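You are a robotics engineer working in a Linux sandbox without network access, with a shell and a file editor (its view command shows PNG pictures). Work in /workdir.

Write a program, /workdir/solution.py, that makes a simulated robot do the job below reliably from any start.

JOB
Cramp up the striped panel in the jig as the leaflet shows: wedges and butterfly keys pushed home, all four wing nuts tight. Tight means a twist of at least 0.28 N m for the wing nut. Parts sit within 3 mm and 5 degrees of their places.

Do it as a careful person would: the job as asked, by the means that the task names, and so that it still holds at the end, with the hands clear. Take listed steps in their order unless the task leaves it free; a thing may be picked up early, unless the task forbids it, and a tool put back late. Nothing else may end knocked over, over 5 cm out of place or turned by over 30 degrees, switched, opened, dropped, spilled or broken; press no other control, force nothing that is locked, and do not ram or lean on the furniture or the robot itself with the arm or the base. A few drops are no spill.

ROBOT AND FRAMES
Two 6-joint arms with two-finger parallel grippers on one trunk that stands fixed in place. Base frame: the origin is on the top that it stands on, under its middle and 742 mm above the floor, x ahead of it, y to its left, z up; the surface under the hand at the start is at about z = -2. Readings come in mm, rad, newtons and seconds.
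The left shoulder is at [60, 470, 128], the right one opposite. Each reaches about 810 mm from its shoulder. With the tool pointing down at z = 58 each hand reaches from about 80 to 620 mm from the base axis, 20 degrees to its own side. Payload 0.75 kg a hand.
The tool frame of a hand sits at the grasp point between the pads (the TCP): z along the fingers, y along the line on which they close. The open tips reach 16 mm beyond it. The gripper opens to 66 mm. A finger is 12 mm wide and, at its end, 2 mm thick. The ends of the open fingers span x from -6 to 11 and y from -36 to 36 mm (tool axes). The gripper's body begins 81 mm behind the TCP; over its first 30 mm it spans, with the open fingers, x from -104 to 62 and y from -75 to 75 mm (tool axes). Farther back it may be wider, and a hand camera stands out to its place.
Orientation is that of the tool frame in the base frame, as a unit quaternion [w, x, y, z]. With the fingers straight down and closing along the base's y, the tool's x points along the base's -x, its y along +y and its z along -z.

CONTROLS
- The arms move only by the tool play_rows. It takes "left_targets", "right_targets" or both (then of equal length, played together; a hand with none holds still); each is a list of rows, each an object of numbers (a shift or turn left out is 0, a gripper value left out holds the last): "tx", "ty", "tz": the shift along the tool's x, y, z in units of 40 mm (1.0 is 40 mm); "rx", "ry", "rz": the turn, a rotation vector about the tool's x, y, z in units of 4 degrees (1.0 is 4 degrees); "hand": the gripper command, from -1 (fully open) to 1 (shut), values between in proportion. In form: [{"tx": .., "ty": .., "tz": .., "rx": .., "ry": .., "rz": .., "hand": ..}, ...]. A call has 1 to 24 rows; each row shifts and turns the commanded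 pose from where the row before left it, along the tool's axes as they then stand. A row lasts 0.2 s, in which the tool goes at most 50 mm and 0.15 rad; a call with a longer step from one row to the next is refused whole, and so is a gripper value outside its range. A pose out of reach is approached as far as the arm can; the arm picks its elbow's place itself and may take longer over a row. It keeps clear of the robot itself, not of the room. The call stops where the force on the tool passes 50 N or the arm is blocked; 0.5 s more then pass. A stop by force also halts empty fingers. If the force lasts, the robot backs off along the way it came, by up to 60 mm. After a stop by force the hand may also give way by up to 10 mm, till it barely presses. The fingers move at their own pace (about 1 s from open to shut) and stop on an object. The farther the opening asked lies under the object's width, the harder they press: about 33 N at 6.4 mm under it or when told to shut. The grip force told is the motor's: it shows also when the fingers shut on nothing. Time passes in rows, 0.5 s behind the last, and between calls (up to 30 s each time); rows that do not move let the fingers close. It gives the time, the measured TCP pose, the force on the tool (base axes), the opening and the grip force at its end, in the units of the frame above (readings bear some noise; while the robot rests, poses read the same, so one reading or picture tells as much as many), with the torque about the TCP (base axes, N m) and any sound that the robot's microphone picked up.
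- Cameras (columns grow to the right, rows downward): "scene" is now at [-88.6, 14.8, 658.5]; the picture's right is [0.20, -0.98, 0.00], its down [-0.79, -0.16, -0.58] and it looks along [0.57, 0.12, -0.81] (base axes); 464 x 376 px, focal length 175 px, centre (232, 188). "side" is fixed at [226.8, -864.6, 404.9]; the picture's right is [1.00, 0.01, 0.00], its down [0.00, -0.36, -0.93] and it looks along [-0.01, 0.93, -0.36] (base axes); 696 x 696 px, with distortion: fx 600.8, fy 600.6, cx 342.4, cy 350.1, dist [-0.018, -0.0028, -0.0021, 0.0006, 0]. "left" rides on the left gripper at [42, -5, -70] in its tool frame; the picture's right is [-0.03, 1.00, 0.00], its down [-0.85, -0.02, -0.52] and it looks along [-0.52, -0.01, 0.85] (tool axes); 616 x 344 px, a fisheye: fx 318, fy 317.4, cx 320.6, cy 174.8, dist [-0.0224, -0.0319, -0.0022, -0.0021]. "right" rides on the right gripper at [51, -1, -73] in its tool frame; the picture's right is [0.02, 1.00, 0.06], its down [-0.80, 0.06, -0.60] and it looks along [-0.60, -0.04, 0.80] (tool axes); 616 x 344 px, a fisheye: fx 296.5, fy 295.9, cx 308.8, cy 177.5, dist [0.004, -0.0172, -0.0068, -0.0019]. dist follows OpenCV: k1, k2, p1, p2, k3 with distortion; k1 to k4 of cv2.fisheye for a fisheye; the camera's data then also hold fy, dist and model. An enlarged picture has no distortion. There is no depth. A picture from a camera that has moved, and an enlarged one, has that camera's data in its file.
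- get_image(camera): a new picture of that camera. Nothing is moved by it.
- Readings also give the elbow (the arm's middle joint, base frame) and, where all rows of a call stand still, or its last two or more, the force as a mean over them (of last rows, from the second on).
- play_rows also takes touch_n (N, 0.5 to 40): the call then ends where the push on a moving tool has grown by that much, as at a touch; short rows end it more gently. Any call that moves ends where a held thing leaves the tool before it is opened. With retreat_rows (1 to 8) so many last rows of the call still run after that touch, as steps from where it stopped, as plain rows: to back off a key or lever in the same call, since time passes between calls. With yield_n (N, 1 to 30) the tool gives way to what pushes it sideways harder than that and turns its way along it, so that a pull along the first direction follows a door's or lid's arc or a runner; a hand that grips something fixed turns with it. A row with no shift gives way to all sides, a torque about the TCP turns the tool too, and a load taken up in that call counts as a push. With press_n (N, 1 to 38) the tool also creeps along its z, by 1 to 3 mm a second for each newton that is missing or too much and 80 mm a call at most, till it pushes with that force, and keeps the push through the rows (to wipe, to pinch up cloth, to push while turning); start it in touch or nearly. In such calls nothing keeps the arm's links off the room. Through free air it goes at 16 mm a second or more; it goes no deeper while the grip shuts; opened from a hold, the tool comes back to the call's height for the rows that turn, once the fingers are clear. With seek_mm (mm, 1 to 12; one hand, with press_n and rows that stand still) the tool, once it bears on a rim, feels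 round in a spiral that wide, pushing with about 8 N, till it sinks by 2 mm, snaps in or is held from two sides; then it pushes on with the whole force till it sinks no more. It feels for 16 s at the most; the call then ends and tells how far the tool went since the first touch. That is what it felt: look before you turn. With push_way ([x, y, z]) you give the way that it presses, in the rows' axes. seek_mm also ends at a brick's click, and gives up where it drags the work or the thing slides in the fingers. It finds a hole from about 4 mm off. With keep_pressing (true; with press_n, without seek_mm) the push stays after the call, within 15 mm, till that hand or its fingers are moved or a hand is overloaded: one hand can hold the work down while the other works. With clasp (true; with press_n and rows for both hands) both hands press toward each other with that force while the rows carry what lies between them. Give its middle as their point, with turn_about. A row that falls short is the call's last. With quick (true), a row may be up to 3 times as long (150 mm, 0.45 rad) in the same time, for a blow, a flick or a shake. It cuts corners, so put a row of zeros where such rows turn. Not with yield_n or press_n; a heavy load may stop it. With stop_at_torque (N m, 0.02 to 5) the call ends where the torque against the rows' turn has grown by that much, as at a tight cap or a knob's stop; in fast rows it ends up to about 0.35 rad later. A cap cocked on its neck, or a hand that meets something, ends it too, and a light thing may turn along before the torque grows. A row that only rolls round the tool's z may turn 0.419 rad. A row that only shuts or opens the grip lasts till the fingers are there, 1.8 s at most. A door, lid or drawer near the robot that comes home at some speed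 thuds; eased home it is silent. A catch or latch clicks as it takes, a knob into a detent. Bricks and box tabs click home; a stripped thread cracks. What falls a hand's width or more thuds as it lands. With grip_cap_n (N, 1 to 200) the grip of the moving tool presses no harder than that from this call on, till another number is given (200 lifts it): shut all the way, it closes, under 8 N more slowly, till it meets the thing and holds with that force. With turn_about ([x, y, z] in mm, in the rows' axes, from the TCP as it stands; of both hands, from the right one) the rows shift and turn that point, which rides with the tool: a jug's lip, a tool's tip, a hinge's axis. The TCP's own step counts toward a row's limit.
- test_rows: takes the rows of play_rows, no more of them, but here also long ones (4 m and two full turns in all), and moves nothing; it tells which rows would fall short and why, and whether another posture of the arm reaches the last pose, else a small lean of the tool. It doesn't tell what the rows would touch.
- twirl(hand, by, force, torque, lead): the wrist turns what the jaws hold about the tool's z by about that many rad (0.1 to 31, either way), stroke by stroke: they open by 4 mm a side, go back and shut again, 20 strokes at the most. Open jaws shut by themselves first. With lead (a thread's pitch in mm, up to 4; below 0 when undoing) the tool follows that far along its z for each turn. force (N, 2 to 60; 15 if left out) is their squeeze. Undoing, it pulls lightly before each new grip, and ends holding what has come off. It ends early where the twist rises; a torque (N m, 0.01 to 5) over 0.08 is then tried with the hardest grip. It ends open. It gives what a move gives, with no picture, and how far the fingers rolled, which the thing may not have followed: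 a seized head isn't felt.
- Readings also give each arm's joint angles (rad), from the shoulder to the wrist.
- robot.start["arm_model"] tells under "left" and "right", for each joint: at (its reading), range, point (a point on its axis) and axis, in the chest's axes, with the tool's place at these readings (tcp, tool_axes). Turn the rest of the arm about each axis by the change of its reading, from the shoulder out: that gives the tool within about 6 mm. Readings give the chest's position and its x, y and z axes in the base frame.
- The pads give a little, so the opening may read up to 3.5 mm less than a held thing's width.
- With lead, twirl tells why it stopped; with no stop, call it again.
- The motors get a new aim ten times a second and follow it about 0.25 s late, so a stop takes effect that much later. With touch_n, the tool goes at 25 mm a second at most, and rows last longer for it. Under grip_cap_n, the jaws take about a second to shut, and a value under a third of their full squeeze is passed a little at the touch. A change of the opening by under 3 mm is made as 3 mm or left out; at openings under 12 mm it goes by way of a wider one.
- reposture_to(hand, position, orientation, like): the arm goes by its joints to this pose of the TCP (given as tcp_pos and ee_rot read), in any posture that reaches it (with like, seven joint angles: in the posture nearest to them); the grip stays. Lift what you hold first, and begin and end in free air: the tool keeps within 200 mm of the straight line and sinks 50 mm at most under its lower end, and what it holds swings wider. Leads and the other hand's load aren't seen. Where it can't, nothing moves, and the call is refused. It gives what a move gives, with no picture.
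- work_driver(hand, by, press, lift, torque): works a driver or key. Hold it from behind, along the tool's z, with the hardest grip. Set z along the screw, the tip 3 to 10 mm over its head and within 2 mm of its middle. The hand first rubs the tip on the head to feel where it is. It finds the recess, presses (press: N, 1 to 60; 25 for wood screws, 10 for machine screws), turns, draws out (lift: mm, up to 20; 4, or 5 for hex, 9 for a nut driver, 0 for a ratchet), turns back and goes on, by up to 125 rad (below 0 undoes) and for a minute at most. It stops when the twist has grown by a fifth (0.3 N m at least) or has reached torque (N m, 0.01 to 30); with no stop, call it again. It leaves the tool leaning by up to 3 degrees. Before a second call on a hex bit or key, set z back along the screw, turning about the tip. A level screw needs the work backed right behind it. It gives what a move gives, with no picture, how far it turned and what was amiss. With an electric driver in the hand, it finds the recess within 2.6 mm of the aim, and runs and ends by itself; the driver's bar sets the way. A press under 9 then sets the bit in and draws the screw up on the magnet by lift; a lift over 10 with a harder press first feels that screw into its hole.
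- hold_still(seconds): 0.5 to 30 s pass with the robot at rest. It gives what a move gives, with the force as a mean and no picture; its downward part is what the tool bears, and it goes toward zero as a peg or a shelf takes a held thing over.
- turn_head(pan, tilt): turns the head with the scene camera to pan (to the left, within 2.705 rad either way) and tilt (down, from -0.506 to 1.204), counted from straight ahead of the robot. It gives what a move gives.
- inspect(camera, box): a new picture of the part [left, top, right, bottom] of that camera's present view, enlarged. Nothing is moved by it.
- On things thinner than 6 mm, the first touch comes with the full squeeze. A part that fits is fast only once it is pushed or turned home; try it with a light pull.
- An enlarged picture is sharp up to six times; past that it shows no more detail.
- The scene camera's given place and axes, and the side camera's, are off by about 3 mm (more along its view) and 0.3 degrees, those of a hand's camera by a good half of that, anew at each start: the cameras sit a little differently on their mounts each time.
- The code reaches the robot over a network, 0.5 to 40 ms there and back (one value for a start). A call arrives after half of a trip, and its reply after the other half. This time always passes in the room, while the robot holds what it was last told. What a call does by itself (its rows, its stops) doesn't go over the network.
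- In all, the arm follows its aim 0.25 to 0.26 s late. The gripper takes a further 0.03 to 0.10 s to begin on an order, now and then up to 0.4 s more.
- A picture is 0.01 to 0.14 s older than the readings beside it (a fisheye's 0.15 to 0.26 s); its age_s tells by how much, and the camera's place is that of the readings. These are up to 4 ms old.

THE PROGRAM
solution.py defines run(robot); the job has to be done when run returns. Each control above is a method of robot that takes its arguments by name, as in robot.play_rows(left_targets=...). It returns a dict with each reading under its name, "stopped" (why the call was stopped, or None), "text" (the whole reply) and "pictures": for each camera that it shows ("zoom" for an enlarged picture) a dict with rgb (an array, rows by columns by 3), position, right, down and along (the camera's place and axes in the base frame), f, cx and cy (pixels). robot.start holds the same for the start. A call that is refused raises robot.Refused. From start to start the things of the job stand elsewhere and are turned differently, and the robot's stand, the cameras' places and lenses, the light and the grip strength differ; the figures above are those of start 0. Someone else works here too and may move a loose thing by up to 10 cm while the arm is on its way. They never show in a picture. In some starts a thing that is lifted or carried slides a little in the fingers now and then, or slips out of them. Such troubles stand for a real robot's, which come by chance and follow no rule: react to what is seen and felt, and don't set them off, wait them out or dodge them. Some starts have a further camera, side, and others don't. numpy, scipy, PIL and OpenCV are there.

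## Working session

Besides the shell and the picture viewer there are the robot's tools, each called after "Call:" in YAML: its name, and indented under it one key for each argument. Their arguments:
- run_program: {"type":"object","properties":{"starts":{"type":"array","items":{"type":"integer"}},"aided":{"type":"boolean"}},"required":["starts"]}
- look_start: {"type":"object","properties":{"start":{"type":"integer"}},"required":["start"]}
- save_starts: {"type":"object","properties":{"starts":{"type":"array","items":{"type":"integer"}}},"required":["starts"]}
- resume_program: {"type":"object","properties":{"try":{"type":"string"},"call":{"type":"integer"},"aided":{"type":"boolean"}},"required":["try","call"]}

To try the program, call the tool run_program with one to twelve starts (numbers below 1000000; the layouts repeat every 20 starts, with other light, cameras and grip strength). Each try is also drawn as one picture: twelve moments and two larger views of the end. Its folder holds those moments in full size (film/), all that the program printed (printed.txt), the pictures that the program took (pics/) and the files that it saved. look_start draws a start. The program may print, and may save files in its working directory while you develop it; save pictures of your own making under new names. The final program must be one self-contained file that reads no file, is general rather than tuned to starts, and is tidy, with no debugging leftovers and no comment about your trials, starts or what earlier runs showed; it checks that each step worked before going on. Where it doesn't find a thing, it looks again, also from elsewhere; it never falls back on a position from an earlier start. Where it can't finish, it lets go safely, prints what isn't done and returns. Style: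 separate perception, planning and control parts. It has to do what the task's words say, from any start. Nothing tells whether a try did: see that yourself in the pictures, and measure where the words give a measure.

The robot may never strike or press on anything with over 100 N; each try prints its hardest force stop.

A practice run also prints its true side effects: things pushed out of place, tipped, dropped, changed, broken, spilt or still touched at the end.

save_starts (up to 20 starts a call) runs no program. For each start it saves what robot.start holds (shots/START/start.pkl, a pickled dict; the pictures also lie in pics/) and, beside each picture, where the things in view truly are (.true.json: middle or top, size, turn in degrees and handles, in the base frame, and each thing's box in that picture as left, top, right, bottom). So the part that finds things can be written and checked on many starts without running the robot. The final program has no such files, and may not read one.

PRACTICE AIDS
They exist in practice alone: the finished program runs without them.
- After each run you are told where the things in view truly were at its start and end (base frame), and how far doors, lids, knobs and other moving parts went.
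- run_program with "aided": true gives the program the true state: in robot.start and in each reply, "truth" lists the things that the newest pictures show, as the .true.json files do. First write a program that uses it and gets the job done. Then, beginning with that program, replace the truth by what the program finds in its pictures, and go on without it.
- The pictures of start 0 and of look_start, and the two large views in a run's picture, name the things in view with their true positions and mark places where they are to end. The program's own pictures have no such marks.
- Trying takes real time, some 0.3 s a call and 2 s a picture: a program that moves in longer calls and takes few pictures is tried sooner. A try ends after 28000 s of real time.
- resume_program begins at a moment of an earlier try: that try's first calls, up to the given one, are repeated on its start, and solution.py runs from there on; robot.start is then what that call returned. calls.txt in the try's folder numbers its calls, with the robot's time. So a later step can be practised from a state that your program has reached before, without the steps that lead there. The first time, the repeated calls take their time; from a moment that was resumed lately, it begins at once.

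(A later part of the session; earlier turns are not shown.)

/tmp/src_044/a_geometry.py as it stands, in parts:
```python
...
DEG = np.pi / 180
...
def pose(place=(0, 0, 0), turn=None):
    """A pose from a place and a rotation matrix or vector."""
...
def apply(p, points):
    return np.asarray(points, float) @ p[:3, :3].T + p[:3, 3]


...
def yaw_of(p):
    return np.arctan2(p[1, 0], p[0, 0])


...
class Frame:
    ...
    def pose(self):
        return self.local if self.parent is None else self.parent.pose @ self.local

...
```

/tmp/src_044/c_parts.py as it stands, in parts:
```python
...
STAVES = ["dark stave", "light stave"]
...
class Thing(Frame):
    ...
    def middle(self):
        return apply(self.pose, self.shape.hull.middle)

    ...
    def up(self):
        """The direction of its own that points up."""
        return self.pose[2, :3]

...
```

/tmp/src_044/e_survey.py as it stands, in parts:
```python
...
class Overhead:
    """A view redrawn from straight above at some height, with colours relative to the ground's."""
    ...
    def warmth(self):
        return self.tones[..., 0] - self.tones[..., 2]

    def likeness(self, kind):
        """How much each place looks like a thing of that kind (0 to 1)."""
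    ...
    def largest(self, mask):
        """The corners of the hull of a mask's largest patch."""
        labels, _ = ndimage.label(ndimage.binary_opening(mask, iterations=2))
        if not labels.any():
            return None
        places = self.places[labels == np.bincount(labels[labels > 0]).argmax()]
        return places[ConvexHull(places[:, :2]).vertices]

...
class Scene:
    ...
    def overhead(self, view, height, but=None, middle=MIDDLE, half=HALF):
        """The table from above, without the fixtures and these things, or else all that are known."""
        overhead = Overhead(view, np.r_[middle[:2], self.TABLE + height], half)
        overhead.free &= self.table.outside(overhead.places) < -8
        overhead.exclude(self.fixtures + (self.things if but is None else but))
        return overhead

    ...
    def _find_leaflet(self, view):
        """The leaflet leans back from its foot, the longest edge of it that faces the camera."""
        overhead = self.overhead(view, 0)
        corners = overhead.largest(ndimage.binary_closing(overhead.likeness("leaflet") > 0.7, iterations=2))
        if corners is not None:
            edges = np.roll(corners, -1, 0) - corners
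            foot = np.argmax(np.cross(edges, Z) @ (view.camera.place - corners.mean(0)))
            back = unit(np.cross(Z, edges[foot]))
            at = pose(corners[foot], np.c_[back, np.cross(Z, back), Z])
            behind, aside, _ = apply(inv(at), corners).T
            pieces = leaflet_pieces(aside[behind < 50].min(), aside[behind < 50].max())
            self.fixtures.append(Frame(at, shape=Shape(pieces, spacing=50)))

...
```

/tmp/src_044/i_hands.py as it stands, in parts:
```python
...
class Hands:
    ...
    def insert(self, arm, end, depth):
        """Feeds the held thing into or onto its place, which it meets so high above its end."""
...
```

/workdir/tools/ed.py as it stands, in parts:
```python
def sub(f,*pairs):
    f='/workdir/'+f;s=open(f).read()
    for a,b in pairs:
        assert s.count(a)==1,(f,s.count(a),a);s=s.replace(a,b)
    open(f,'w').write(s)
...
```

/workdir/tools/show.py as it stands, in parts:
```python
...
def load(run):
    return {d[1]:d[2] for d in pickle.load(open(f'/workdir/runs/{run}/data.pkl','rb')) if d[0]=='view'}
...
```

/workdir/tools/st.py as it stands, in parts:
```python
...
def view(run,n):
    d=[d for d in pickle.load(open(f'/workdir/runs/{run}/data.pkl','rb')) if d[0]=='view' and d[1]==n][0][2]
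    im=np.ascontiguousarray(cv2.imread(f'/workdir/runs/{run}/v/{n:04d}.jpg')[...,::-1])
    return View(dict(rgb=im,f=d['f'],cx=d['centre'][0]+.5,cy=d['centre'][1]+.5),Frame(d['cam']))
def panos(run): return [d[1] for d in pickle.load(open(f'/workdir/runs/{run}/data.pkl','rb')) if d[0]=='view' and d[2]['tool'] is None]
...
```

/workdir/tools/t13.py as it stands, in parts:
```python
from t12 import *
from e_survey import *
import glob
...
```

```bash
cd /workdir && cat > /tmp/t1.py <<'E'
import sys; sys.path.insert(0,'/workdir/tools')
from st import *
J=load('045_start163',6)
for t in J.scene.things: print(t.kind, t.middle.round(), round(yaw_of(t.pose)/DEG), t.up.round(2))
for f in J.scene.fixtures: print('fix', f.pose[:3,3].round(), apply(f.pose,f.shape.hull.corners).min(0).round(), apply(f.pose,f.shape.hull.corners).max(0).round())
print(J.scene.scale, panos('045_start163'))
E
python /tmp/t1.py; cat tools/show.py | head -40
```

```text
jig [315. -82.  43.] -4 [-0.  0.  1.]
dark stave [264. -78.  41.] -94 [0.   0.01 1.  ]
dark stave [367. -84.  42.] 86 [ 0.   -0.01  1.  ]
light stave [315. -81.  41.] 86 [ 0.   -0.01  1.  ]
tray [ 331. -501.   16.] -6 [-0. -0.  1.]
wedge [ 443. -547.   44.] 84 [0. 0. 1.]
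wedge [ 450. -480.   44.] 84 [0. 0. 1.]
washer [ 328. -535.   19.] 84 [0. 0. 1.]
washer [ 335. -468.   19.] 84 [0. 0. 1.]
washer [ 385. -541.   19.] 84 [0. 0. 1.]
washer [ 392. -475.   19.] 84 [0. 0. 1.]
nut [ 238. -526.   19.] 97 [0. 0. 1.]
nut [ 293. -511.   19.] -77 [-0.  0.  1.]
nut [ 215. -477.   19.] 130 [0. 0. 1.]
nut [ 263. -468.   19.] -158 [ 0. -0.  1.]
key [477.  56.  10.] 130 [-0.  0.  1.]
key [558. 174.  10.] 93 [-0.  0.  1.]
key [584. 263.  10.] 111 [-0.  0.  1.]
key [486. 130.  10.] 100 [-0.  0.  1.]
bar [ 266. -374.   10.] -173 [0. 0. 1.]
fix [0. 0. 0.] [-236. -577.  -10.] [167. 577. 500.]
fix [587. 111.  -2.] [ 278. -482.   -2.] [849. 142. 328.]
fix [  4. 631.   0.] [-595.  549. -100.] [1228. 1071.  900.]
0.989165517834703 [24, 37, 216, 275, 330, 389]
"""show.py run n1 n2 ... [raw] [k=scale] [c=cols]"""
import sys,pickle;sys.path.insert(0,'/workdir/src')
from h_arm import *
from shapes_dev import sheet
FS=[Shape(finger_pieces(s),spacing=5) for s in(1,-1)]
def load(run):
    return {d[1]:d[2] for d in pickle.load(open(f'/workdir/runs/{run}/data.pkl','rb')) if d[0]=='view'}
def view(run,V,n):
    d=V[n];rgb=cv2.imread(f'/workdir/runs/{run}/v/{n:04d}.jpg')[...,::-1]
    cov=[Frame(d['tool']@pose((x,s*(d['gap']/2-.5),.5)),None,f) for s,f in zip((1,-1),FS) for x in(-.6,.8)] if d['side'] else []
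    return View(dict(rgb=rgb,f=d['f'],cx=d['centre'][0]+.5,cy=d['centre'][1]+.5),Frame(d['cam']),cov),[Thing(*t) for t in d['things']]
def overlay(v,things,name,k):
    im=cv2.resize((255*(v.rgb[...,::-1]/255)**0.7).astype(np.uint8),None,fx=k,fy=k,interpolation=cv2.INTER_AREA if k<1 else cv2.INTER_CUBIC)
    for t in things:
        o=Outline(v,t,things,7/k)
        for p,s in zip(o.pixels,o.support()): cv2.circle(im,tuple(np.rint(((p+.5)*k-.5)*16).astype(int)),12,(0,255,0) if s>.4 else (0,0,255),-1,cv2.LINE_AA,4)
    cv2.putText(im,name,(5,20),0,.6,(0,255,255),2);return im
if __name__=='__main__':
    run=sys.argv[1];V=load(run);o=dict((a.split('=')+[''])[:2] for a in sys.argv[2:] if not a.lstrip('-').isdigit());ims=[]
    for a in sys.argv[2:]:
        if a.lstrip('-').isdigit():
            n=sorted(V)[int(a)] if int(a)<0 else min(V,key=lambda n:abs(n-int(a)));v,th=view(run,V,n);ims.append(overlay(v,[] if 'raw' in o else th,str(n),float(o.get('k',.65))))
    sheet(ims,min(len(ims),int(o.get('c',3))),'/workdir/view/a.png')
```

```bash
cd /workdir && python tools/show.py 045_start163 24 k=0.7 c=1 && python -c "
import cv2;print(cv2.imread('/workdir/view/a.png').shape)"
```

```text
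(790, 1299, 3)
```

View /workdir/view/a.png

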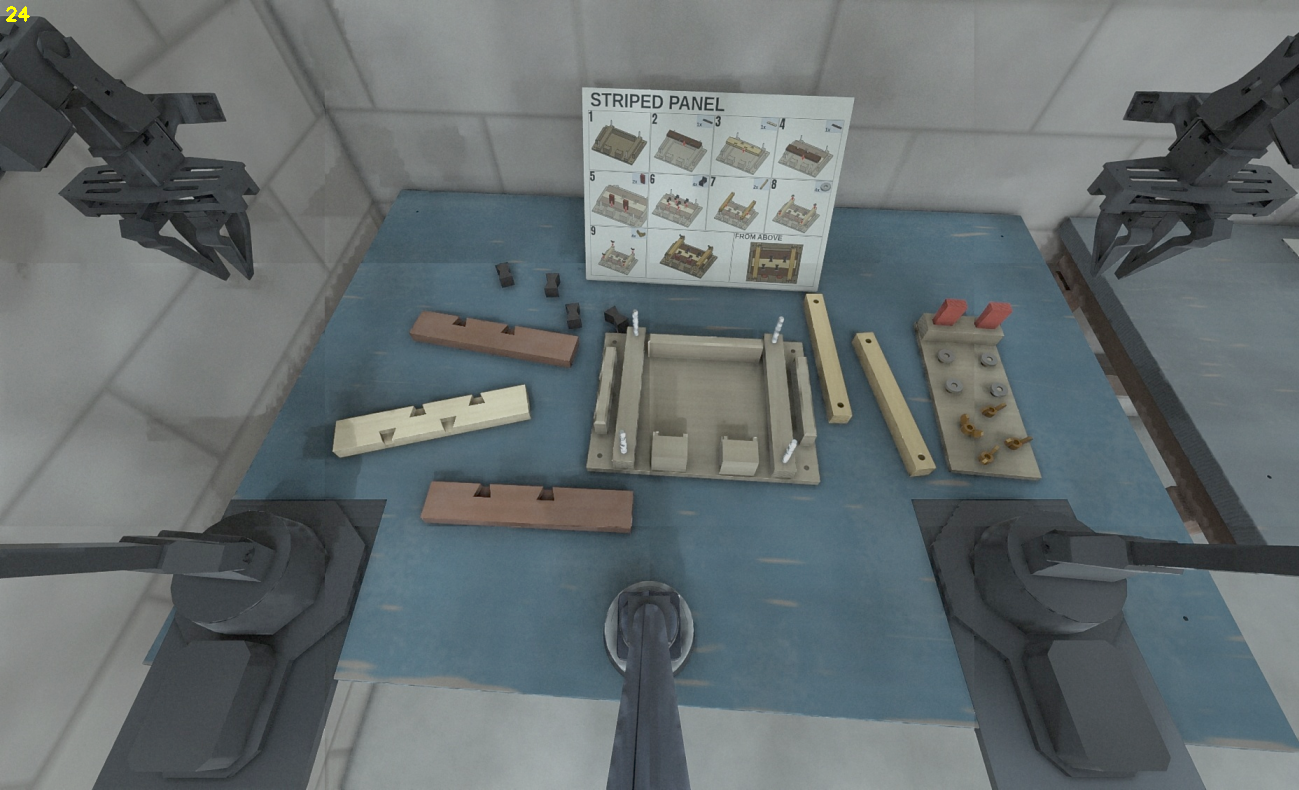

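```bash
cd /workdir && grep -n "def leaflet_pieces" -A8 src/c_parts.py; ls -d runs/*/ | wc -l; ls runs/*/data.pkl | wc -l; cat > /tmp/t2.py <<'E'
import sys; sys.path.insert(0,'/workdir/tools')
from st import *
J=load('045_start163',0); sc=J.scene
v=view('045_start163',24)
sc.things=[t for t in sc.things if t.kind in ('jig',)+tuple(STAVES)]
o=sc.overhead(v,0)
pale=o.likeness('leaflet')>0.7
w=o.warmth
print(np.percentile(w[pale],[5,30,50,70,80,90,95,99]))
white=pale&(w<np.percentile(w[pale],30)+0.15)
im=np.hstack([ndimage.binary_closing(m,iterations=2)[::-1,::-1]*255 for m in (pale,white)]).astype(np.uint8)
cv2.imwrite('/workdir/view/a.png',im)
E
python /tmp/t2.py
```

```text
94:def leaflet_pieces(right, left):
95-    return [[[(x, y, z) for x, z in ((-8, 0), (180, 330), (300, 0)) for y in (right - 6, left + 6)]]]
96-
97-
98-PIECES = {
99-    "jig": jig_pieces(),
100-    "tray": tray_pieces(),
101-    "dark stave": stave_pieces([(x, 1) for x in POCKETS]),
102-    "light stave": stave_pieces([(-s * x, s) for x in POCKETS for s in (1, -1)]),
138
100
[0.45 0.59 0.61 0.78 0.82 0.84 0.85 0.86]
```

View /workdir/view/a.png

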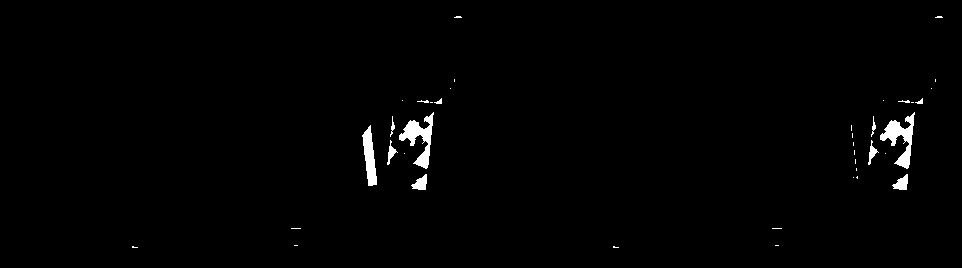

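```bash
cd /workdir && cat > /tmp/t2.py <<'E'
import sys; sys.path.insert(0,'/workdir/tools')
from st import *
from shapes_dev import sheet
E
cat > /tmp/t2.py <<'E'
import sys; sys.path.insert(0,'/workdir/tools')
from st import *
runs=sorted({os.path.basename(os.path.dirname(f)) for f in glob.glob('/workdir/runs/*/state_00_*')})
seen={}
for r in runs: seen[r.split('start')[1]]=r
out=[]
for r in sorted(seen.values()):
    try:
        J=load(r,0); sc=J.scene; v=view(r,panos(r)[0])
    except Exception as e: print(r,'x',repr(e)[:50]); continue
    sc.things=[t for t in sc.things if t.kind in ('jig',)+tuple(STAVES)]; sc.fixtures=sc.fixtures[:1]
    o=sc.overhead(v,0); o.view=None
    out.append((r,o.tones.astype(np.float16),o.free,v.camera.place))
pickle.dump((out,o.places),open('/tmp/leaf.pkl','wb')); print(len(out))
E
python /tmp/t2.py 2>&1 | tail -5
```

```text
    o=sc.overhead(v,0); o.view=None
  File "/workdir/solution.py", line 925, in overhead
    overhead.free &= self.table.outside(overhead.places) < -8
                     ^^^^^^^^^^
AttributeError: 'Scene' object has no attribute 'table'
```

```bash
cd /workdir && sed -i 's/    o=sc.overhead(v,0); o.view=None/    sc.table=Overhead(v,sc.MIDDLE,sc.HALF).table(); o=sc.overhead(v,0)/' /tmp/t2.py && time python /tmp/t2.py 2>&1 | tail -5
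cat > /tmp/t3.py <<'E'
import sys; sys.path.insert(0,'/workdir/tools')
from st import *
out,places=pickle.load(open('/tmp/leaf.pkl','rb'))
ims=[]
for r,tones,free,eye in out:
    o=Overhead.__new__(Overhead); o.tones=tones.astype(float); o.free=free; o.places=places
    pale=o.likeness('leaflet')>0.7; w=o.warmth
    white=pale&(w<np.percentile(w[pale],30)+0.1)
    im=np.dstack([ndimage.binary_closing(m,iterations=2)[::-1,::-1]*255 for m in (white,white,pale)]).astype(np.uint8)[:200,60:440].copy()
    cv2.putText(im,r[-3:],(2,20),0,.7,(0,255,255),2); ims.append(cv2.resize(im,None,fx=.5,fy=.5,interpolation=cv2.INTER_AREA))
while len(ims)%8: ims.append(ims[0]*0)
cv2.imwrite('/workdir/view/a.png',np.vstack([np.hstack(ims[k:k+8]) for k in range(0,len(ims),8)]))
E
python /tmp/t3.py
```

```text
011_start8 x AttributeError("'Job' object has no attribute 'han
040_start133 x IndexError('list index out of range')
67
real	1m3.058s
user	1m50.718s
sys	0m1.022s
```

View /workdir/view/a.png

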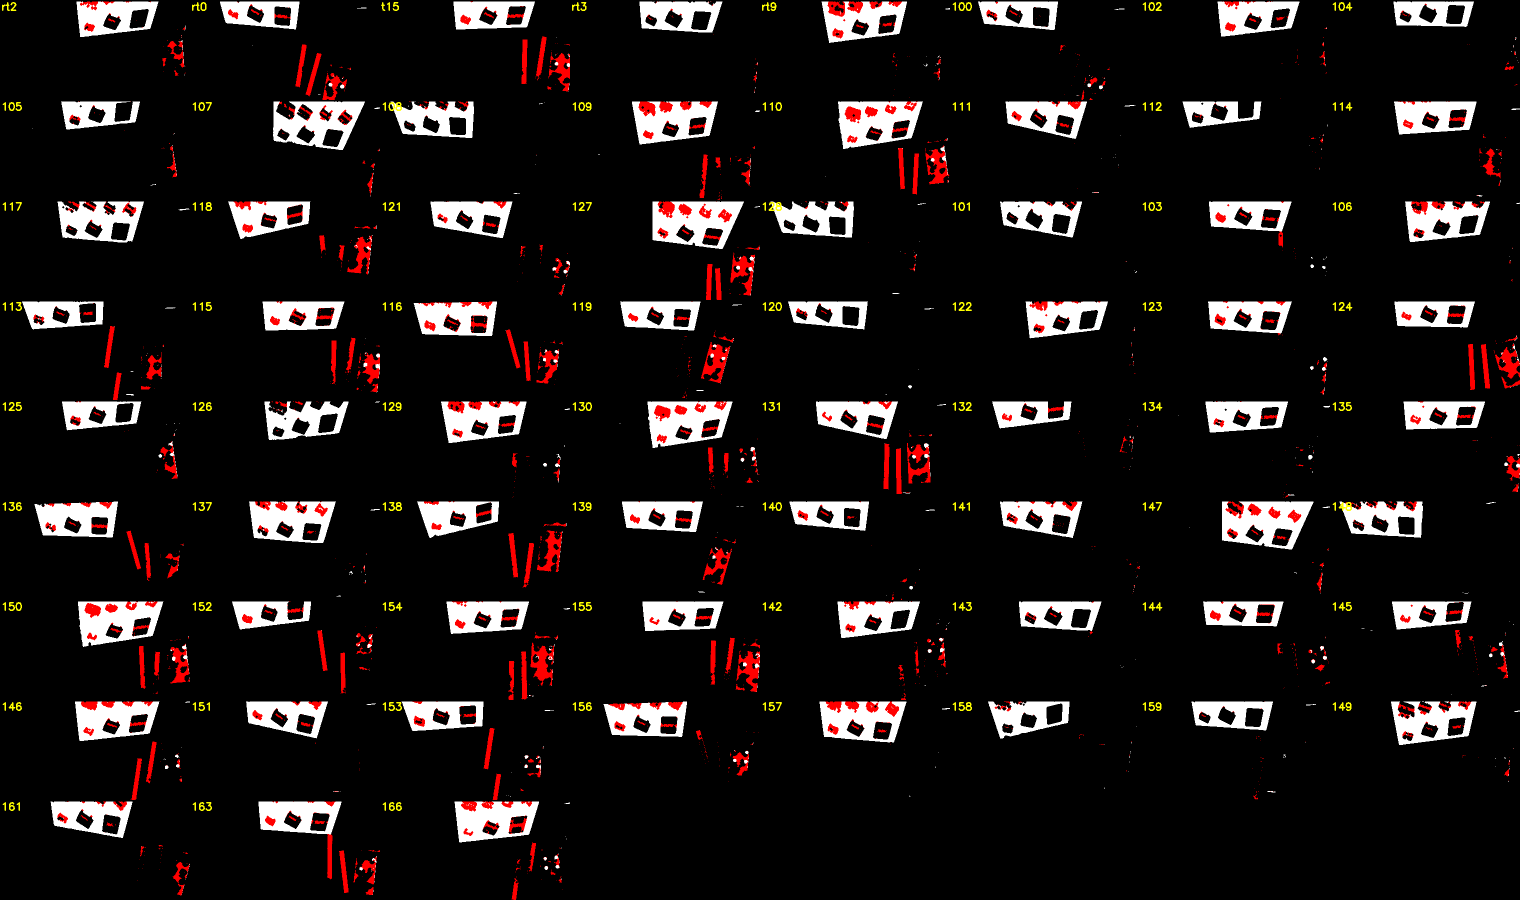

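```bash
cd /workdir && cat tools/ed.py && python - <<'E'
import sys; sys.path.insert(0,'tools')
from ed import *
sub('e_survey',('''        corners = overhead.largest(ndimage.binary_closing(overhead.likeness("leaflet") > 0.7, iterations=2))
''','''        white = overhead.likeness("leaflet") > 0.7
        if white.any():
            white &= overhead.warmth < np.percentile(overhead.warmth[white], 30) + 0.12
        corners = overhead.largest(ndimage.binary_closing(white, iterations=2))
'''))
E
grep -n "white" src/e_survey.py; tools/lg.sh 045_start166 22 26 | cut -c1-170 | grep -v ' way ' | head -120
```

```text
def sub(f,*pairs):
    f='/workdir/'+f;s=open(f).read()
    for a,b in pairs:
        assert s.count(a)==1,(f,s.count(a),a);s=s.replace(a,b)
    open(f,'w').write(s)
def between(f,a,b,new):
    f='/workdir/'+f;s=open(f).read();i=s.index(a);j=s.index(b,i+1) if b else len(s);open(f,'w').write(s[:i]+new+s[j:])
611 STEP 22 <lambda> [('nut', array([106., 112]))] real 977
611 HOP nut [298 -526 7] [0 0 1] right cost 0 w 37 leans [25, 25] to [418 36 84] True
614 r jig 0.00/0 nut 0.90/75 [0.2 0.1 0 0 0 -0.2] injig [-18.6 -478.8 9.9 0 0 155.2]
617 settle 3 True [0.6 0.2 -1.2] [-0.1 -0.4 0] bend 2.24
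618 r jig 0.00/0 nut 0.90/108 [0 0 0 0 0 -0.2] injig [-18.6 -478.8 9.9 0 0 155.1]
620 settle 2 True [0 -0.4 -0.3] [0.2 0.2 0.1] bend 2.26
621 gap 0 -> 35.6 32.3 N
623 r jig 0.00/0 held 0.92/118 [-0.2 0.4 -0.3 -0.1 0.2 0.1] injig [-19.7 -477.7 39.6 0.6 -0.4 154.9]
626 r jig 0.75/521 held 0.90/106 [0.1 -0.3 0.1 0.2 0 0] injig [104.9 111.5 113.5 -0.3 1.4 162.8]
628 settle 2 True [-0.6 -0.1 -1.3] [0.2 0.1 -0.2] bend 0.82
629 r jig 0.74/497 held 0.85/107 [0.1 0.4 -0.7 -0.2 -0.1 -0] injig [105.4 111.7 96.6 0.2 -0.3 162.7]
630 settle 1 True [-0.1 -0.5 0.7] [0.1 0.2 0.5] bend 0.82
631 bear [0 0 -4] off [-0.4 -0.1 -1.6] [0.2 0 -0.2] F [1.9 1.7 8.2] gap 35.6
632 bear [0 0 -4] off [1.6 -1.3 -3] [0.5 -0.2 -34.3] F [-0.3 -2.9 2.6] gap 35.6
633 bear [0 0 4] off [0.2 -0.3 -3.1] [0 0 -0.2] F [2.6 3.9 -10.1] gap 35.6
634 bear [0 0 -1] off [0 -0.1 -0.2] [0.1 0 -0.3] F [-5.3 -10.4 0.5] gap 35.6
635 gap 42.6 -> 42.8 0.1 N
637 r jig 0.81/509 nut 0.71/103 [-0.2 0.1 2.1 0 0 0.3] injig [106.1 111.8 86.5 0 0 155]
637 CHECK nut [0.1 -0.2 3.8] 0.0
637 STEP 23 <lambda> [('nut', array([-106., 112]))] real 1020
637 HOP nut [292 -459 8] [0 0 1] right cost 0 w 37 leans [6, 6] to [216 36 84] True
639 r jig 0.00/0 nut 0.79/95 [0 0.1 0 0 0 -0.1] injig [-25.2 -408.7 10 0 0 65.9]
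640 settle 1 True [1.4 -1.3 -0] [-0.1 -0.1 -0] bend 2.16
641 r jig 0.00/0 nut 0.80/124 [0 0 0 0 0 0] injig [-25.2 -408.7 9.9 0 0 66]
643 settle 2 True [-0.2 0 -0.5] [0.1 0.3 0.3] bend 2.2
644 gap 0 -> 35.6 33.0 N
646 r jig 0.00/0 held 0.87/132 [0.3 0.3 -0.2 0.1 0 0.3] injig [-27.4 -408.1 41.7 0.3 0.4 66.3]
649 r jig 0.78/338 held 0.83/133 [0 0.4 0.4 0.1 -0.1 -0.1] injig [-105 111.5 110.5 -0.4 -0.2 42.2]
653 settle 4 True [0.1 0.1 1] [0.2 0.2 0] bend 0.85
654 r jig 0.79/321 held 0.88/132 [-0.4 -0.4 -0.3 -0.2 0.1 0] injig [-105.7 111.8 99.4 0 0.2 42.5]
660 settle 6 True [0.4 -0.5 -1.5] [0.9 -0.4 0.4] bend 0.84
661 r jig 0.78/302 held 0.86/133 [0.3 -0.4 0.1 0 0 -0] injig [-105.3 111.3 94.4 -0.7 0.7 42.2]
666 settle 5 True [-0.4 -0.3 -1.4] [0.9 -0.1 -0.1] bend 0.85
667 bear [0 0 -4] off [0.2 -0.5 0.3] [0.4 0.1 0.2] F [6.5 14 5.6] gap 35.6
668 bear [0 0 -4] off [-0.2 -0.3 -0.2] [0 -0.4 -0.2] F [5.4 15 5.4] gap 35.6
669 bear [0 0 4] off [0.1 0 -3] [0 0 0.3] F [-4 -12 -20.8] gap 35.6
670 bear [0 0 -1] off [0 0.1 -0] [0 0 0.2] F [-0.1 0.3 1.8] gap 35.6
671 gap 42.6 -> 42.8 0.1 N
673 r jig 0.81/500 nut 0.73/102 [0 -0.1 -1.3 -0.1 0 -0.2] injig [-106 111.9 87.7 -0.1 0 2.3]
673 CHECK nut [0 -0.1 5] 0.1
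673 STEP 24 <lambda> [('nut', array([106., -112]))] real 1072
673 HOP nut [236 -529 7] [0 0 1] right cost 0 w 37 leans [6, 6] to [417 -177 84] True
675 r jig 0.00/0 nut 0.82/102 [0.2 -0.1 0 0 0 -0.1] injig [-83.6 -482.6 9.9 0 0 62.1]
676 settle 1 True [-0.2 0 -0] [-0.1 0.2 -0] bend 2.31
677 r jig 0.00/0 nut 0.84/120 [-0.1 0 0 0 0 -0] injig [-83.6 -482.7 9.9 0 0 62]
678 settle 1 True [0.4 0.4 1.2] [0 0.2 -0.2] bend 2.34
679 gap 0 -> 35.6 33.0 N
681 r jig 0.00/0 held 0.86/132 [0.2 0 0.1 0 -0.1 0] injig [-85.2 -481.5 39.3 0 0 62.3]
684 r jig 0.71/348 held 0.84/132 [-0.5 -0.5 0.3 -0.2 0.2 -0] injig [107.6 -113 115 -0.2 -0.2 -130.3]
686 settle 2 True [-0.2 0.8 1.9] [0.3 0.3 0.1] bend 1.23
687 r jig 0.72/352 held 0.87/134 [0.3 0.2 -0.1 0 0 -0] injig [105.7 -111.5 100.1 0.5 -0.2 -130.1]
690 settle 3 True [-0.5 -0.1 -0] [-0.2 0.2 0.2] bend 1.23
691 r jig 0.74/349 held 0.87/135 [0 0.1 0 0 -0.1 0] injig [105.6 -112.1 95.7 -0.3 -0.4 -130.2]
691 settle 0 True [-0.4 -0.1 -0.1] [-0.3 0.2 0.2] bend 1.23
692 bear [0 0 -4] off [-0.7 -0.1 1.1] [-0.2 -0.1 -0.3] F [4.3 5.4 10.9] gap 35.6
693 bear [0 0 -4] off [-2.6 0.8 0.1] [-0.5 -0.4 -0.1] F [-8.1 -6.2 2] gap 35.6
694 bear [0 0 4] off [0.9 0.5 5] [0.6 -0.2 0.1] F [3.2 4.3 -3.6] gap 35.6
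695 r jig 0.74/636 held 0.87/139 [-0.4 1.8 0.2 8.3 1 0] injig [103.9 -112.4 98.7 2.4 -11.3 -169.4]
697 settle 2 True [0 -0.4 -0.1] [0 -0.4 -0.3] bend 1.18
698 r jig 0.68/393 held 0.90/134 [0.4 -0.2 0 0 0.1 0.1] injig [105.5 -112.7 95.7 -0.1 0.5 -129.7]
699 settle 1 True [0.3 0 -0] [0.3 -0.3 0.1] bend 1.18
700 bear [0 0 -4] off [-0.6 0.1 -0.9] [-0.1 -0.1 0.1] F [6.3 3.6 7.5] gap 35.6
701 bear [0 0 -4] off [0.2 0.2 -0.3] [0 0.2 -0.2] F [8.3 6.9 1.5] gap 35.6
702 bear [0 0 4] off [0 0.1 -2.9] [-0.1 -0.1 0] F [-0.7 -1.1 -12.1] gap 35.6
703 bear [0 0 -1] off [0 0.1 0] [0 -0.1 0] F [5.3 3 2.9] gap 35.6
704 gap 42.6 -> 42.5 0.1 N
706 r jig 0.75/722 nut 0.83/108 [0 0 0.1 -0.1 0 1] injig [106 -111.9 87.7 0.1 0.1 -168.9]
706 CHECK nut [0 0 5] 0.1
706 STEP 25 <lambda> [('nut', array([-106., -112]))] real 1134
706 HOP nut [218 -454 8] [0 0 1] right cost 0 w 37 leans [12, 12] to [215 -177 84] True
709 r jig 0.00/0 nut 0.88/101 [-0.1 -0.1 0 0 0 -0.2] injig [-102.1 -403.3 10 0 0 124.6]
710 settle 1 True [0.4 0.5 -0.1] [0 0 -0.3] bend 2.36
711 r jig 0.00/0 nut 0.89/126 [0 -0.2 0 0 0 0.2] injig [-102 -403.1 10 0 0 124.7]
712 settle 1 True [-0.1 0 0] [0 -0.1 -0.1] bend 2.39
713 gap 0 -> 35.6 32.8 N
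715 r jig 0.00/0 held 0.89/131 [-0.3 0.4 -0.1 0.1 0 0.1] injig [-103.5 -406.3 40 0.3 0.5 124.3]
719 r jig 0.67/643 held 0.86/136 [0.4 0.4 0.2 0 -0.2 -0] injig [-106.4 -109.7 117.4 0.1 -0.3 -10.1]
721 settle 2 True [0.7 -0.1 0.5] [-0.1 0.1 -0.3] bend 1.92
722 r jig 0.65/572 held 0.82/132 [-0.2 -0.2 -0.1 -0.2 0 -0] injig [-105.4 -112.3 98.9 -0.3 0 -9.8]
724 settle 2 True [0.2 -0.2 0.5] [-0.1 0.6 0] bend 1.93
725 r jig 0.65/560 held 0.80/132 [0.2 -0.2 0 0.1 0.1 -0] injig [-105.7 -112.3 96.3 -0.5 0.3 -10]
725 settle 0 True [0.3 -0.2 0.5] [-0.2 0.5 0] bend 1.93
726 bear [0 0 -4] off [-0.3 -1.7 0.3] [-0.1 0.2 -0.2] F [3.5 1.6 9.8] gap 35.6
727 bear [0 0 -4] off [-1.3 0.7 -0.2] [-0.5 -0.1 -0.1] F [1.4 1.6 3] gap 35.6
728 bear [0 0 4] off [0.2 -0.3 -2.9] [0 0.1 0.1] F [0.4 0.2 -20.5] gap 35.6
729 bear [0 0 -1] off [0.1 -0.1 -0] [-0.1 0 -0.1] F [0.6 0 2.6] gap 35.6
730 gap 42.6 -> 42.5 0.0 N
732 r jig 0.79/513 nut 0.80/106 [-0.1 0.1 -1.2 0 0.1 -9.2] injig [-106 -111.9 87.8 0 0.1 -58.7]
732 CHECK nut [0 0.1 5.1] 0.1
732 STEP 26 EXTRA [] real 1181Traceback (most recent call last):
  File "<stdin>", line 3, in <module>
  File "/workdir/tools/ed.py", line 2, in sub
    f='/workdir/'+f;s=open(f).read()
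                      ~~~~^^^
FileNotFoundError: [Errno 2] No such file or directory: '/workdir/e_survey'
```

```bash
cd /workdir && python - <<'E'
import sys; sys.path.insert(0,'tools')
from ed import *
sub('src/e_survey.py',('''        corners = overhead.largest(ndimage.binary_closing(overhead.likeness("leaflet") > 0.7, iterations=2))
''','''        white = overhead.likeness("leaflet") > 0.7
        if white.any():
            white &= overhead.warmth < np.percentile(overhead.warmth[white], 30) + 0.12
        corners = overhead.largest(ndimage.binary_closing(white, iterations=2))
'''))
E
sed -n 640,745p runs/044_start166/calls.txt | cut -c1-110 | paste - - | column -t -s$'\t' | cut -c1-200; cat tools/fp.py; cat src/h_arm.py
```

```text
"""fp.py RUN t0 t1 [cols]: montage of hand pictures of a final run"""
import sys,glob,json,cv2,numpy as np
run=sys.argv[1]; t0,t1=map(float,sys.argv[2:4]); cols=int(sys.argv[4]) if len(sys.argv)>4 else 5
calls=[l.split() for l in open(f'/workdir/runs/{run}/calls.txt')]
pc=[(int(c[0]),float(c[1])) for c in calls if c[3] in('inspect','get_image')]
fs=sorted(f for f in glob.glob(f'/workdir/runs/{run}/pics/*_zoom.png'))
pc=[(int(c[0]),float(c[1])) for c in calls if c[3]=='inspect']
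assert len(pc)==len(fs),(len(pc),len(fs))
ims=[]; S=1500//cols if cols>2 else 616
for (n,t),f in zip(pc,fs):
    if t0<=t<=t1:
        d=json.load(open(f[:-3]+'json'))
        if d['position'][2]>500: continue
        im=cv2.resize(cv2.imread(f),(S,S),interpolation=cv2.INTER_AREA); im=(255*(im/255)**.7).astype(np.uint8)
        cv2.putText(im,f'{n} {t:.0f}s',(4,18),0,.6,(0,255,255),2); ims.append(im)
while len(ims)%cols: ims.append(0*ims[0])
cv2.imwrite('/workdir/view/a.png',np.vstack([np.hstack(ims[i:i+cols]) for i in range(0,len(ims),cols)])); print(len(ims))
from g_plan import *
# ======================================================================================
# CONTROL: one arm
# ======================================================================================


class Arm:
    """Moves one arm. Its joints are springs with dry friction, so its aim has to lead it."""

    STIFFNESS = np.array([43.0, 265.0, 227.0, 78.0, 37.0, 25.0]) * 1000
    FRICTION = np.array([4.5, 3.1, 3.0, 1.5, 1.0, 5.3]) / 1000
    WEIGHTS = np.array([19.7, 11.3, 3.7]) * (np.arange(3) >= np.array([0, 0, 1, 2, 2, 2])[:, None])

    def __init__(self, robot, side):
        self.robot, self.side = robot, side
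        self.kinematics = Kinematics(robot.start["arm_model"][side], np.round(robot.start["chest position"]))
        self.calibration = Calibration(self.kinematics)
        self.tool = Frame(shape=Shape(hand_pieces(), spacing=12))
        self.mount = Frame(parent=self.tool)
        self.fingers = [Frame(parent=self.tool, shape=Shape(finger_pieces(s), spacing=0.7)) for s in (1, -1)]
        self.covers = [Frame(pose((x, -0.5 * s, 0.5)), finger, finger.shape)
                       for s, finger in zip((1, -1), self.fingers) for x in (-0.6, 0.8)]
        self.held, self.held_gap = None, 0.0
        self._read(robot.start)
        self.aim = self.joints.copy()

    def _read(self, reply):
        def reading(name):
            return np.array(reply[f"{self.side}_{name}"], float)

        joints = np.delete(reading("joint angles"), 2) * self.kinematics.signs
        told = pose(reading("tcp_pos"), Rotation.from_quat(np.roll(reading("ee_rot"), -1)).as_matrix())
        weights = 1 / np.repeat([0.1, 0.001], 3)
        slopes = block_diag(told[:3, :3].T, told[:3, :3].T) @ self.kinematics.jacobian(joints) * weights[:, None]
        error = difference(self.kinematics.tool(joints), told) * weights
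        self.joints = joints + np.linalg.solve(slopes.T @ slopes + np.eye(6) / 0.001 ** 2, slopes.T @ error)
        self.force, self.moment, self.gap = reading("ft_force"), reading("moment"), float(reading("finger_gap"))
        self.tool.local = self.calibration.tool(self.joints)
        for side, finger in zip((1, -1), self.fingers):
            finger.local = pose(Y * side * self.gap / 2)

    @property
    def tip(self):
        return apply(self.tool.pose, FINGERTIP)

    @property
    def twist(self):
        """With how much (N m) the wrist turns clockwise, its own friction included."""
        return -self.moment @ self.kinematics.tool(self.joints)[:3, 2]

    @property
    def holding(self):
        return self.held is not None and self.gap > self.held_gap / 3

    def take(self, thing):
        thing.attach(self.tool)
        self.held, self.held_gap = thing, self.gap

    def picture(self, row=120):
        """A wide view from the hand camera about that row of its picture."""
        time.sleep(0.4)
        picture = self.robot.inspect(camera=self.side, box=[88, row - 80, 528, row + 80])["pictures"]["zoom"]
        camera = Frame(inv(self.kinematics.tool(self.joints)) @ camera_pose(picture), self.mount)
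        return View(picture, camera, self.covers)

    def _load(self, joints):
        """How far the arm's own weight would bend each joint's spring."""
        tool, points, axes = self.kinematics.chain(joints)
        links = np.diff([*points[1:4], tool[:3, 3]], axis=0)
        return (self.WEIGHTS * (axes @ np.cross(Z, links).T)).sum(1) / self.STIFFNESS

    def _near(self, tool):
        """The joint angles for a pose close by; the wrist doesn't go the long way round for it."""
        joints = self.calibration.joints(tool)
        if joints[2] - self.kinematics.crank < 0.25:
            raise Trouble(f"the {self.side} arm would be at full stretch")
        return np.clip(self.joints + wrap(joints - self.joints), self.kinematics.low + 0.02, self.kinematics.high - 0.02)

    def _slopes(self, joints, point):
        return self.kinematics.jacobian(joints, apply(self.kinematics.tool(joints), point))

    def _friction(self, joints):
        return self.FRICTION + 0.3 * np.abs(self._load(joints))

    def play(self, aims, gaps=None, **options):
        """Leads the aim through these joint angles, a row each."""
        poses = [self.kinematics.tool(joints - 0.65 * self._load(joints)) for joints in [self.aim, *aims]]
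        steps = np.array([difference(a, b) for a, b in itertools.pairwise(poses)])
        rows = [dict(zip(("tx", "ty", "tz", "rx", "ry", "rz"), step.tolist()))
                for step in (steps / np.repeat([40, 4 * DEG], 3)).round(6)]
        if gaps is not None:
            for row, gap in zip(rows, np.broadcast_to(gaps, len(rows))):
                row["hand"] = float(np.clip(1 - gap / 33, -1, 1))
        self.aim = aims[-1]
        self.calibration.forget(1 + np.linalg.norm(steps * np.repeat([1, 100], 3), axis=1).sum())
        for first in range(0, len(rows), 24):
            try:
                reply = self.robot.play_rows(**{f"{self.side}_targets": rows[first:first + 24]}, **options)
            except self.robot.Refused as refusal:
                reply = dict(self.robot.hold_still(seconds=0.5), stopped=str(refusal))
            self._read(reply)
            if reply["stopped"]:
                self.aim = self.joints.copy()
                if "left the tool" in reply["stopped"] and not self.held:
                    return
                raise Trouble(f"the {self.side} arm was stopped: {reply['stopped']}")

    def line(self, start, end, speed=1.0):
        """Rows from one posture to another that set off and arrive gently."""
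        ways = [np.abs(self.kinematics.jacobian(start + (end - start) * share) @ (end - start)) for share in (0, 0.5, 1)]
        rows = max(max(np.linalg.norm(way[:3]) / 45, np.linalg.norm(way[3:]) / 0.135) for way in ways) / speed
        paces = np.ones(1) if rows < 0.3 else np.r_[0.4, np.ones(int(np.ceil(rows))), 0.4, 0.15]
        return [start + (end - start) * share for share in np.cumsum(paces) / paces.sum()]

    def move(self, postures, gap=None, speed=1.0):
        """Goes through these postures in free air."""
        aims, here, lead = [], self.joints, self.aim - self.joints
        for posture in postures:
            friction = self._friction(posture)
            lead = np.where(np.abs(posture - here) > 0.0004, np.sign(posture - here) * friction,
                            lead.clip(-0.3 * friction, 0.3 * friction))
            if not aims and np.abs(self.aim - here - lead).max() > 0.04:
                aims = self.line(self.aim, here + lead)
            aims += [aim + lead for aim in self.line(here, posture, speed * (0.7 if self.held else 1.0))]
            here = posture
        first = self.joints
        if len(aims) == 1:  # Very short steps are not followed, so the aim takes a detour within the waist's friction.
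            aims.insert(0, aims[0] - np.copysign(0.005, lead[0]) * np.eye(6)[0])
        self.play(aims, gap)
        stuck = (np.abs(self.joints - first) < 0.0007) & (np.abs(here - first) > 0.002)
        self.aim = self.joints + np.where(stuck, 0.75 * lead, lead)

    def settle(self, tool, slack, point=FINGERTIP, tries=7):
        """Corrects the pose till the readings agree with it, with as few of the heavy joints as will do.

        slack: what may be left sideways and in height at that point of the tool, in tilt and in turn.
        """
        for tried in range(tries):
            now, weights = self.tool.pose, 1 / np.repeat(slack, (2, 1, 2, 1)) / max(1.0, 0.4 + 0.25 * tried)
            off = np.r_[apply(tool, point) - apply(now, point), rotvec(tool @ inv(now))]
            if np.linalg.norm((off * weights)[:2]) < 1 and np.abs(off * weights).max() < 1:
                return True
            goal = self._near(tool)
            slopes = self._slopes(self.joints, point) * weights[:, None]
            for heavy in ([], [1], [0], [2], [0, 1], [1, 2]) if np.linalg.norm(off[:3]) < 8 else []:
                free = heavy + [3, 4, 5]
                step = np.zeros(6)
                step[free] = np.linalg.lstsq(slopes[:, free], off * weights, rcond=None)[0]
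                if np.abs(slopes @ step - off * weights).max() < 0.8:
                    goal = self.joints + 0.85 * step
                    break
            self.move([goal], speed=0.4)
            if self.force[2] > 18 or np.linalg.norm(self.force) > 38:
                raise Trouble(f"something is in the {self.side} hand's way")
        return False

    def spin(self, tool, roll):
        """Aims the wrist at that roll, about the line between the fingertips as they are in this pose."""
        rolls = np.linspace(self.aim[5], roll, 3 + int(abs(roll - self.aim[5]) / 0.3))[1:]
        tip, turns = apply(tool, FINGERTIP), rolls - self.calibration.joints(tool)[5]
        self.play([self.calibration.joints(swung(tool, tip, tool[:3, 2] * turn)) for turn in turns], quick=True)

    def set_gap(self, gap):
        self.play([self.aim] * 2, gap)

    def bear(self, tool, force, point=FINGERTIP, pace=4.0):
        """Aims so that this point of the tool pushes with this force if the tool is held at this pose."""
        joints = self._near(tool)
        slopes = self._slopes(joints, point)
        rest = joints + slopes[:3].T @ force / self.STIFFNESS
        friction = self._friction(joints)
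        lead = friction * np.tanh((rest - self.joints) / 0.002)
        start = self.aim - (self.aim - self.joints).clip(-friction, friction)
        rows = 2 + int(np.linalg.norm(slopes @ (rest - start) * np.repeat([1, 100], 3)) / pace)
        self.play(list(np.linspace(start, rest, rows + 1)[1:] + lead))bash: column: command not found
```

```bash
cd /workdir && sed -n 640,700p runs/044_start166/calls.txt | cut -c1-70 | paste - - - | cut -c1-200; sed -n '652p;690p' runs/044_start166/calls.txt
```

```text
640 911.0 s play_rows	641 911.9 s play_rows	642 914.4 s play_rows
643 916.0 s play_rows	644 917.7 s play_rows	645 919.3 s play_rows
646 920.4 s play_rows	647 922.1 s play_rows	648 922.5 s inspect
649 927.0 s play_rows	650 927.4 s inspect	651 929.1 s play_rows
652 930.0 s play_rows	653 930.5 s inspect	654 932.4 s play_rows
655 933.3 s play_rows	656 935.0 s play_rows	657 936.9 s play_rows
658 937.3 s inspect	659 943.0 s play_rows	660 944.8 s play_rows
661 945.1 s inspect	662 947.1 s play_rows	663 948.0 s play_rows
664 948.4 s inspect	665 950.9 s play_rows	666 953.4 s play_rows
667 954.7 s play_rows	668 955.1 s inspect	669 960.1 s play_rows
670 962.0 s play_rows	671 962.9 s play_rows	672 963.8 s play_rows
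673 964.7 s play_rows	674 965.6 s play_rows	675 966.6 s play_rows
676 967.0 s inspect	677 968.3 s play_rows	678 969.2 s play_rows
679 971.3 s play_rows	680 973.9 s play_rows	681 975.5 s play_rows
682 976.8 s play_rows	683 978.7 s play_rows	684 980.4 s play_rows
685 980.8 s inspect	686 986.5 s play_rows	687 986.9 s inspect
688 988.6 s play_rows	689 989.0 s inspect	690 990.8 s play_rows
691 991.7 s play_rows	692 992.6 s play_rows	693 993.7 s play_rows
694 995.6 s play_rows	695 996.0 s inspect	696 1001.7 s play_rows
697 1004.4 s play_rows	698 1004.8 s inspect	699 1006.7 s play_rows
700 1007.1 s inspect		
652 930.0 s play_rows
690 990.8 s play_rows
```

```bash
cd /workdir && python tools/fp.py 044_start166 947 982 2 && ls runs/044_start166/ runs/044_start166/film
```

```text
4
runs/044_start166/:
calls.txt
film
film.png
pics
printed.txt
solution.py

runs/044_start166/film:
00_0s.png
01_49s.png
02_98s.png
03_139s.png
04_222s.png
05_347s.png
06_540s.png
07_702s.png
08_866s.png
09_1011s.png
10_1152s.png
11_1269s.png
```

View /workdir/view/a.png

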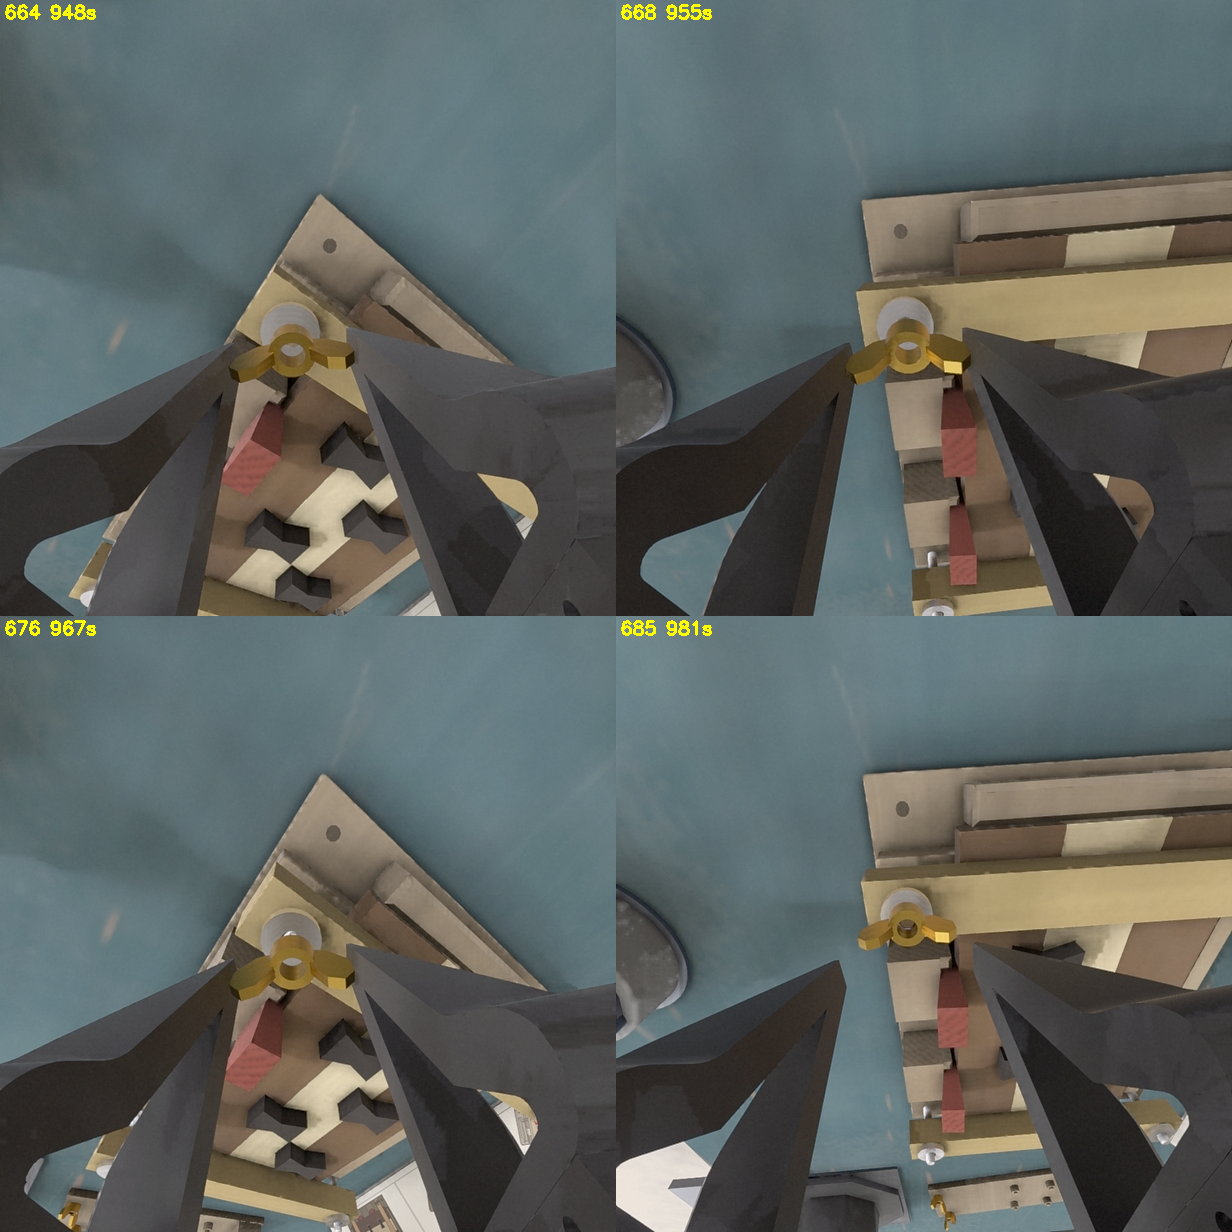

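```bash
cd /workdir && sed -n 700,760p runs/044_start166/calls.txt | cut -c1-70 | paste - - - - | cut -c1-200; python tools/fp.py 044_start166 1025 1075 3; cp view/a.png view/b.png; python - <<'E'
import cv2,numpy as np
ims=[cv2.imread(f'/workdir/runs/044_start166/film/{n}.png') for n in ('09_1011s','10_1152s','11_1269s')]
print(ims[0].shape)
cv2.imwrite('/workdir/view/a.png',np.hstack(ims))
E
```

```text
700 1007.1 s inspect	701 1008.5 s play_rows	702 1008.9 s inspect	703 1010.2 s play_rows
704 1011.1 s play_rows	705 1012.0 s play_rows	706 1012.9 s play_rows	707 1013.9 s play_rows
708 1015.8 s play_rows	709 1018.3 s play_rows	710 1019.8 s play_rows	711 1021.1 s play_rows
712 1022.2 s play_rows	713 1024.0 s play_rows	714 1024.3 s inspect	715 1030.2 s play_rows
716 1033.0 s play_rows	717 1033.5 s inspect	718 1035.1 s play_rows	719 1035.5 s inspect
720 1037.2 s play_rows	721 1038.2 s play_rows	722 1039.5 s play_rows	723 1041.4 s play_rows
724 1041.8 s inspect	725 1047.4 s play_rows	726 1052.7 s play_rows	727 1053.6 s play_rows
728 1054.0 s inspect	729 1056.0 s play_rows	730 1056.9 s play_rows	731 1057.3 s inspect
732 1058.7 s play_rows	733 1059.6 s play_rows	734 1060.5 s play_rows	735 1061.5 s play_rows
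736 1061.8 s inspect	737 1064.4 s play_rows	738 1066.3 s play_rows	739 1069.6 s play_rows
740 1069.6 s get_image	741 1069.6 s inspect	742 1069.7 s inspect	743 1069.7 s inspect
744 1069.7 s inspect	745 1069.7 s inspect	746 1069.7 s inspect	747 1069.7 s inspect
748 1069.7 s inspect	749 1069.7 s inspect	750 1069.7 s inspect	751 1069.8 s inspect
752 1069.8 s inspect	753 1085.0 s play_rows	754 1085.4 s inspect	755 1086.0 s inspect
756 1098.8 s play_rows	757 1099.2 s inspect	758 1100.0 s inspect	759 1111.9 s play_rows
760 1112.3 s inspect			
6
(400, 640, 3)
```

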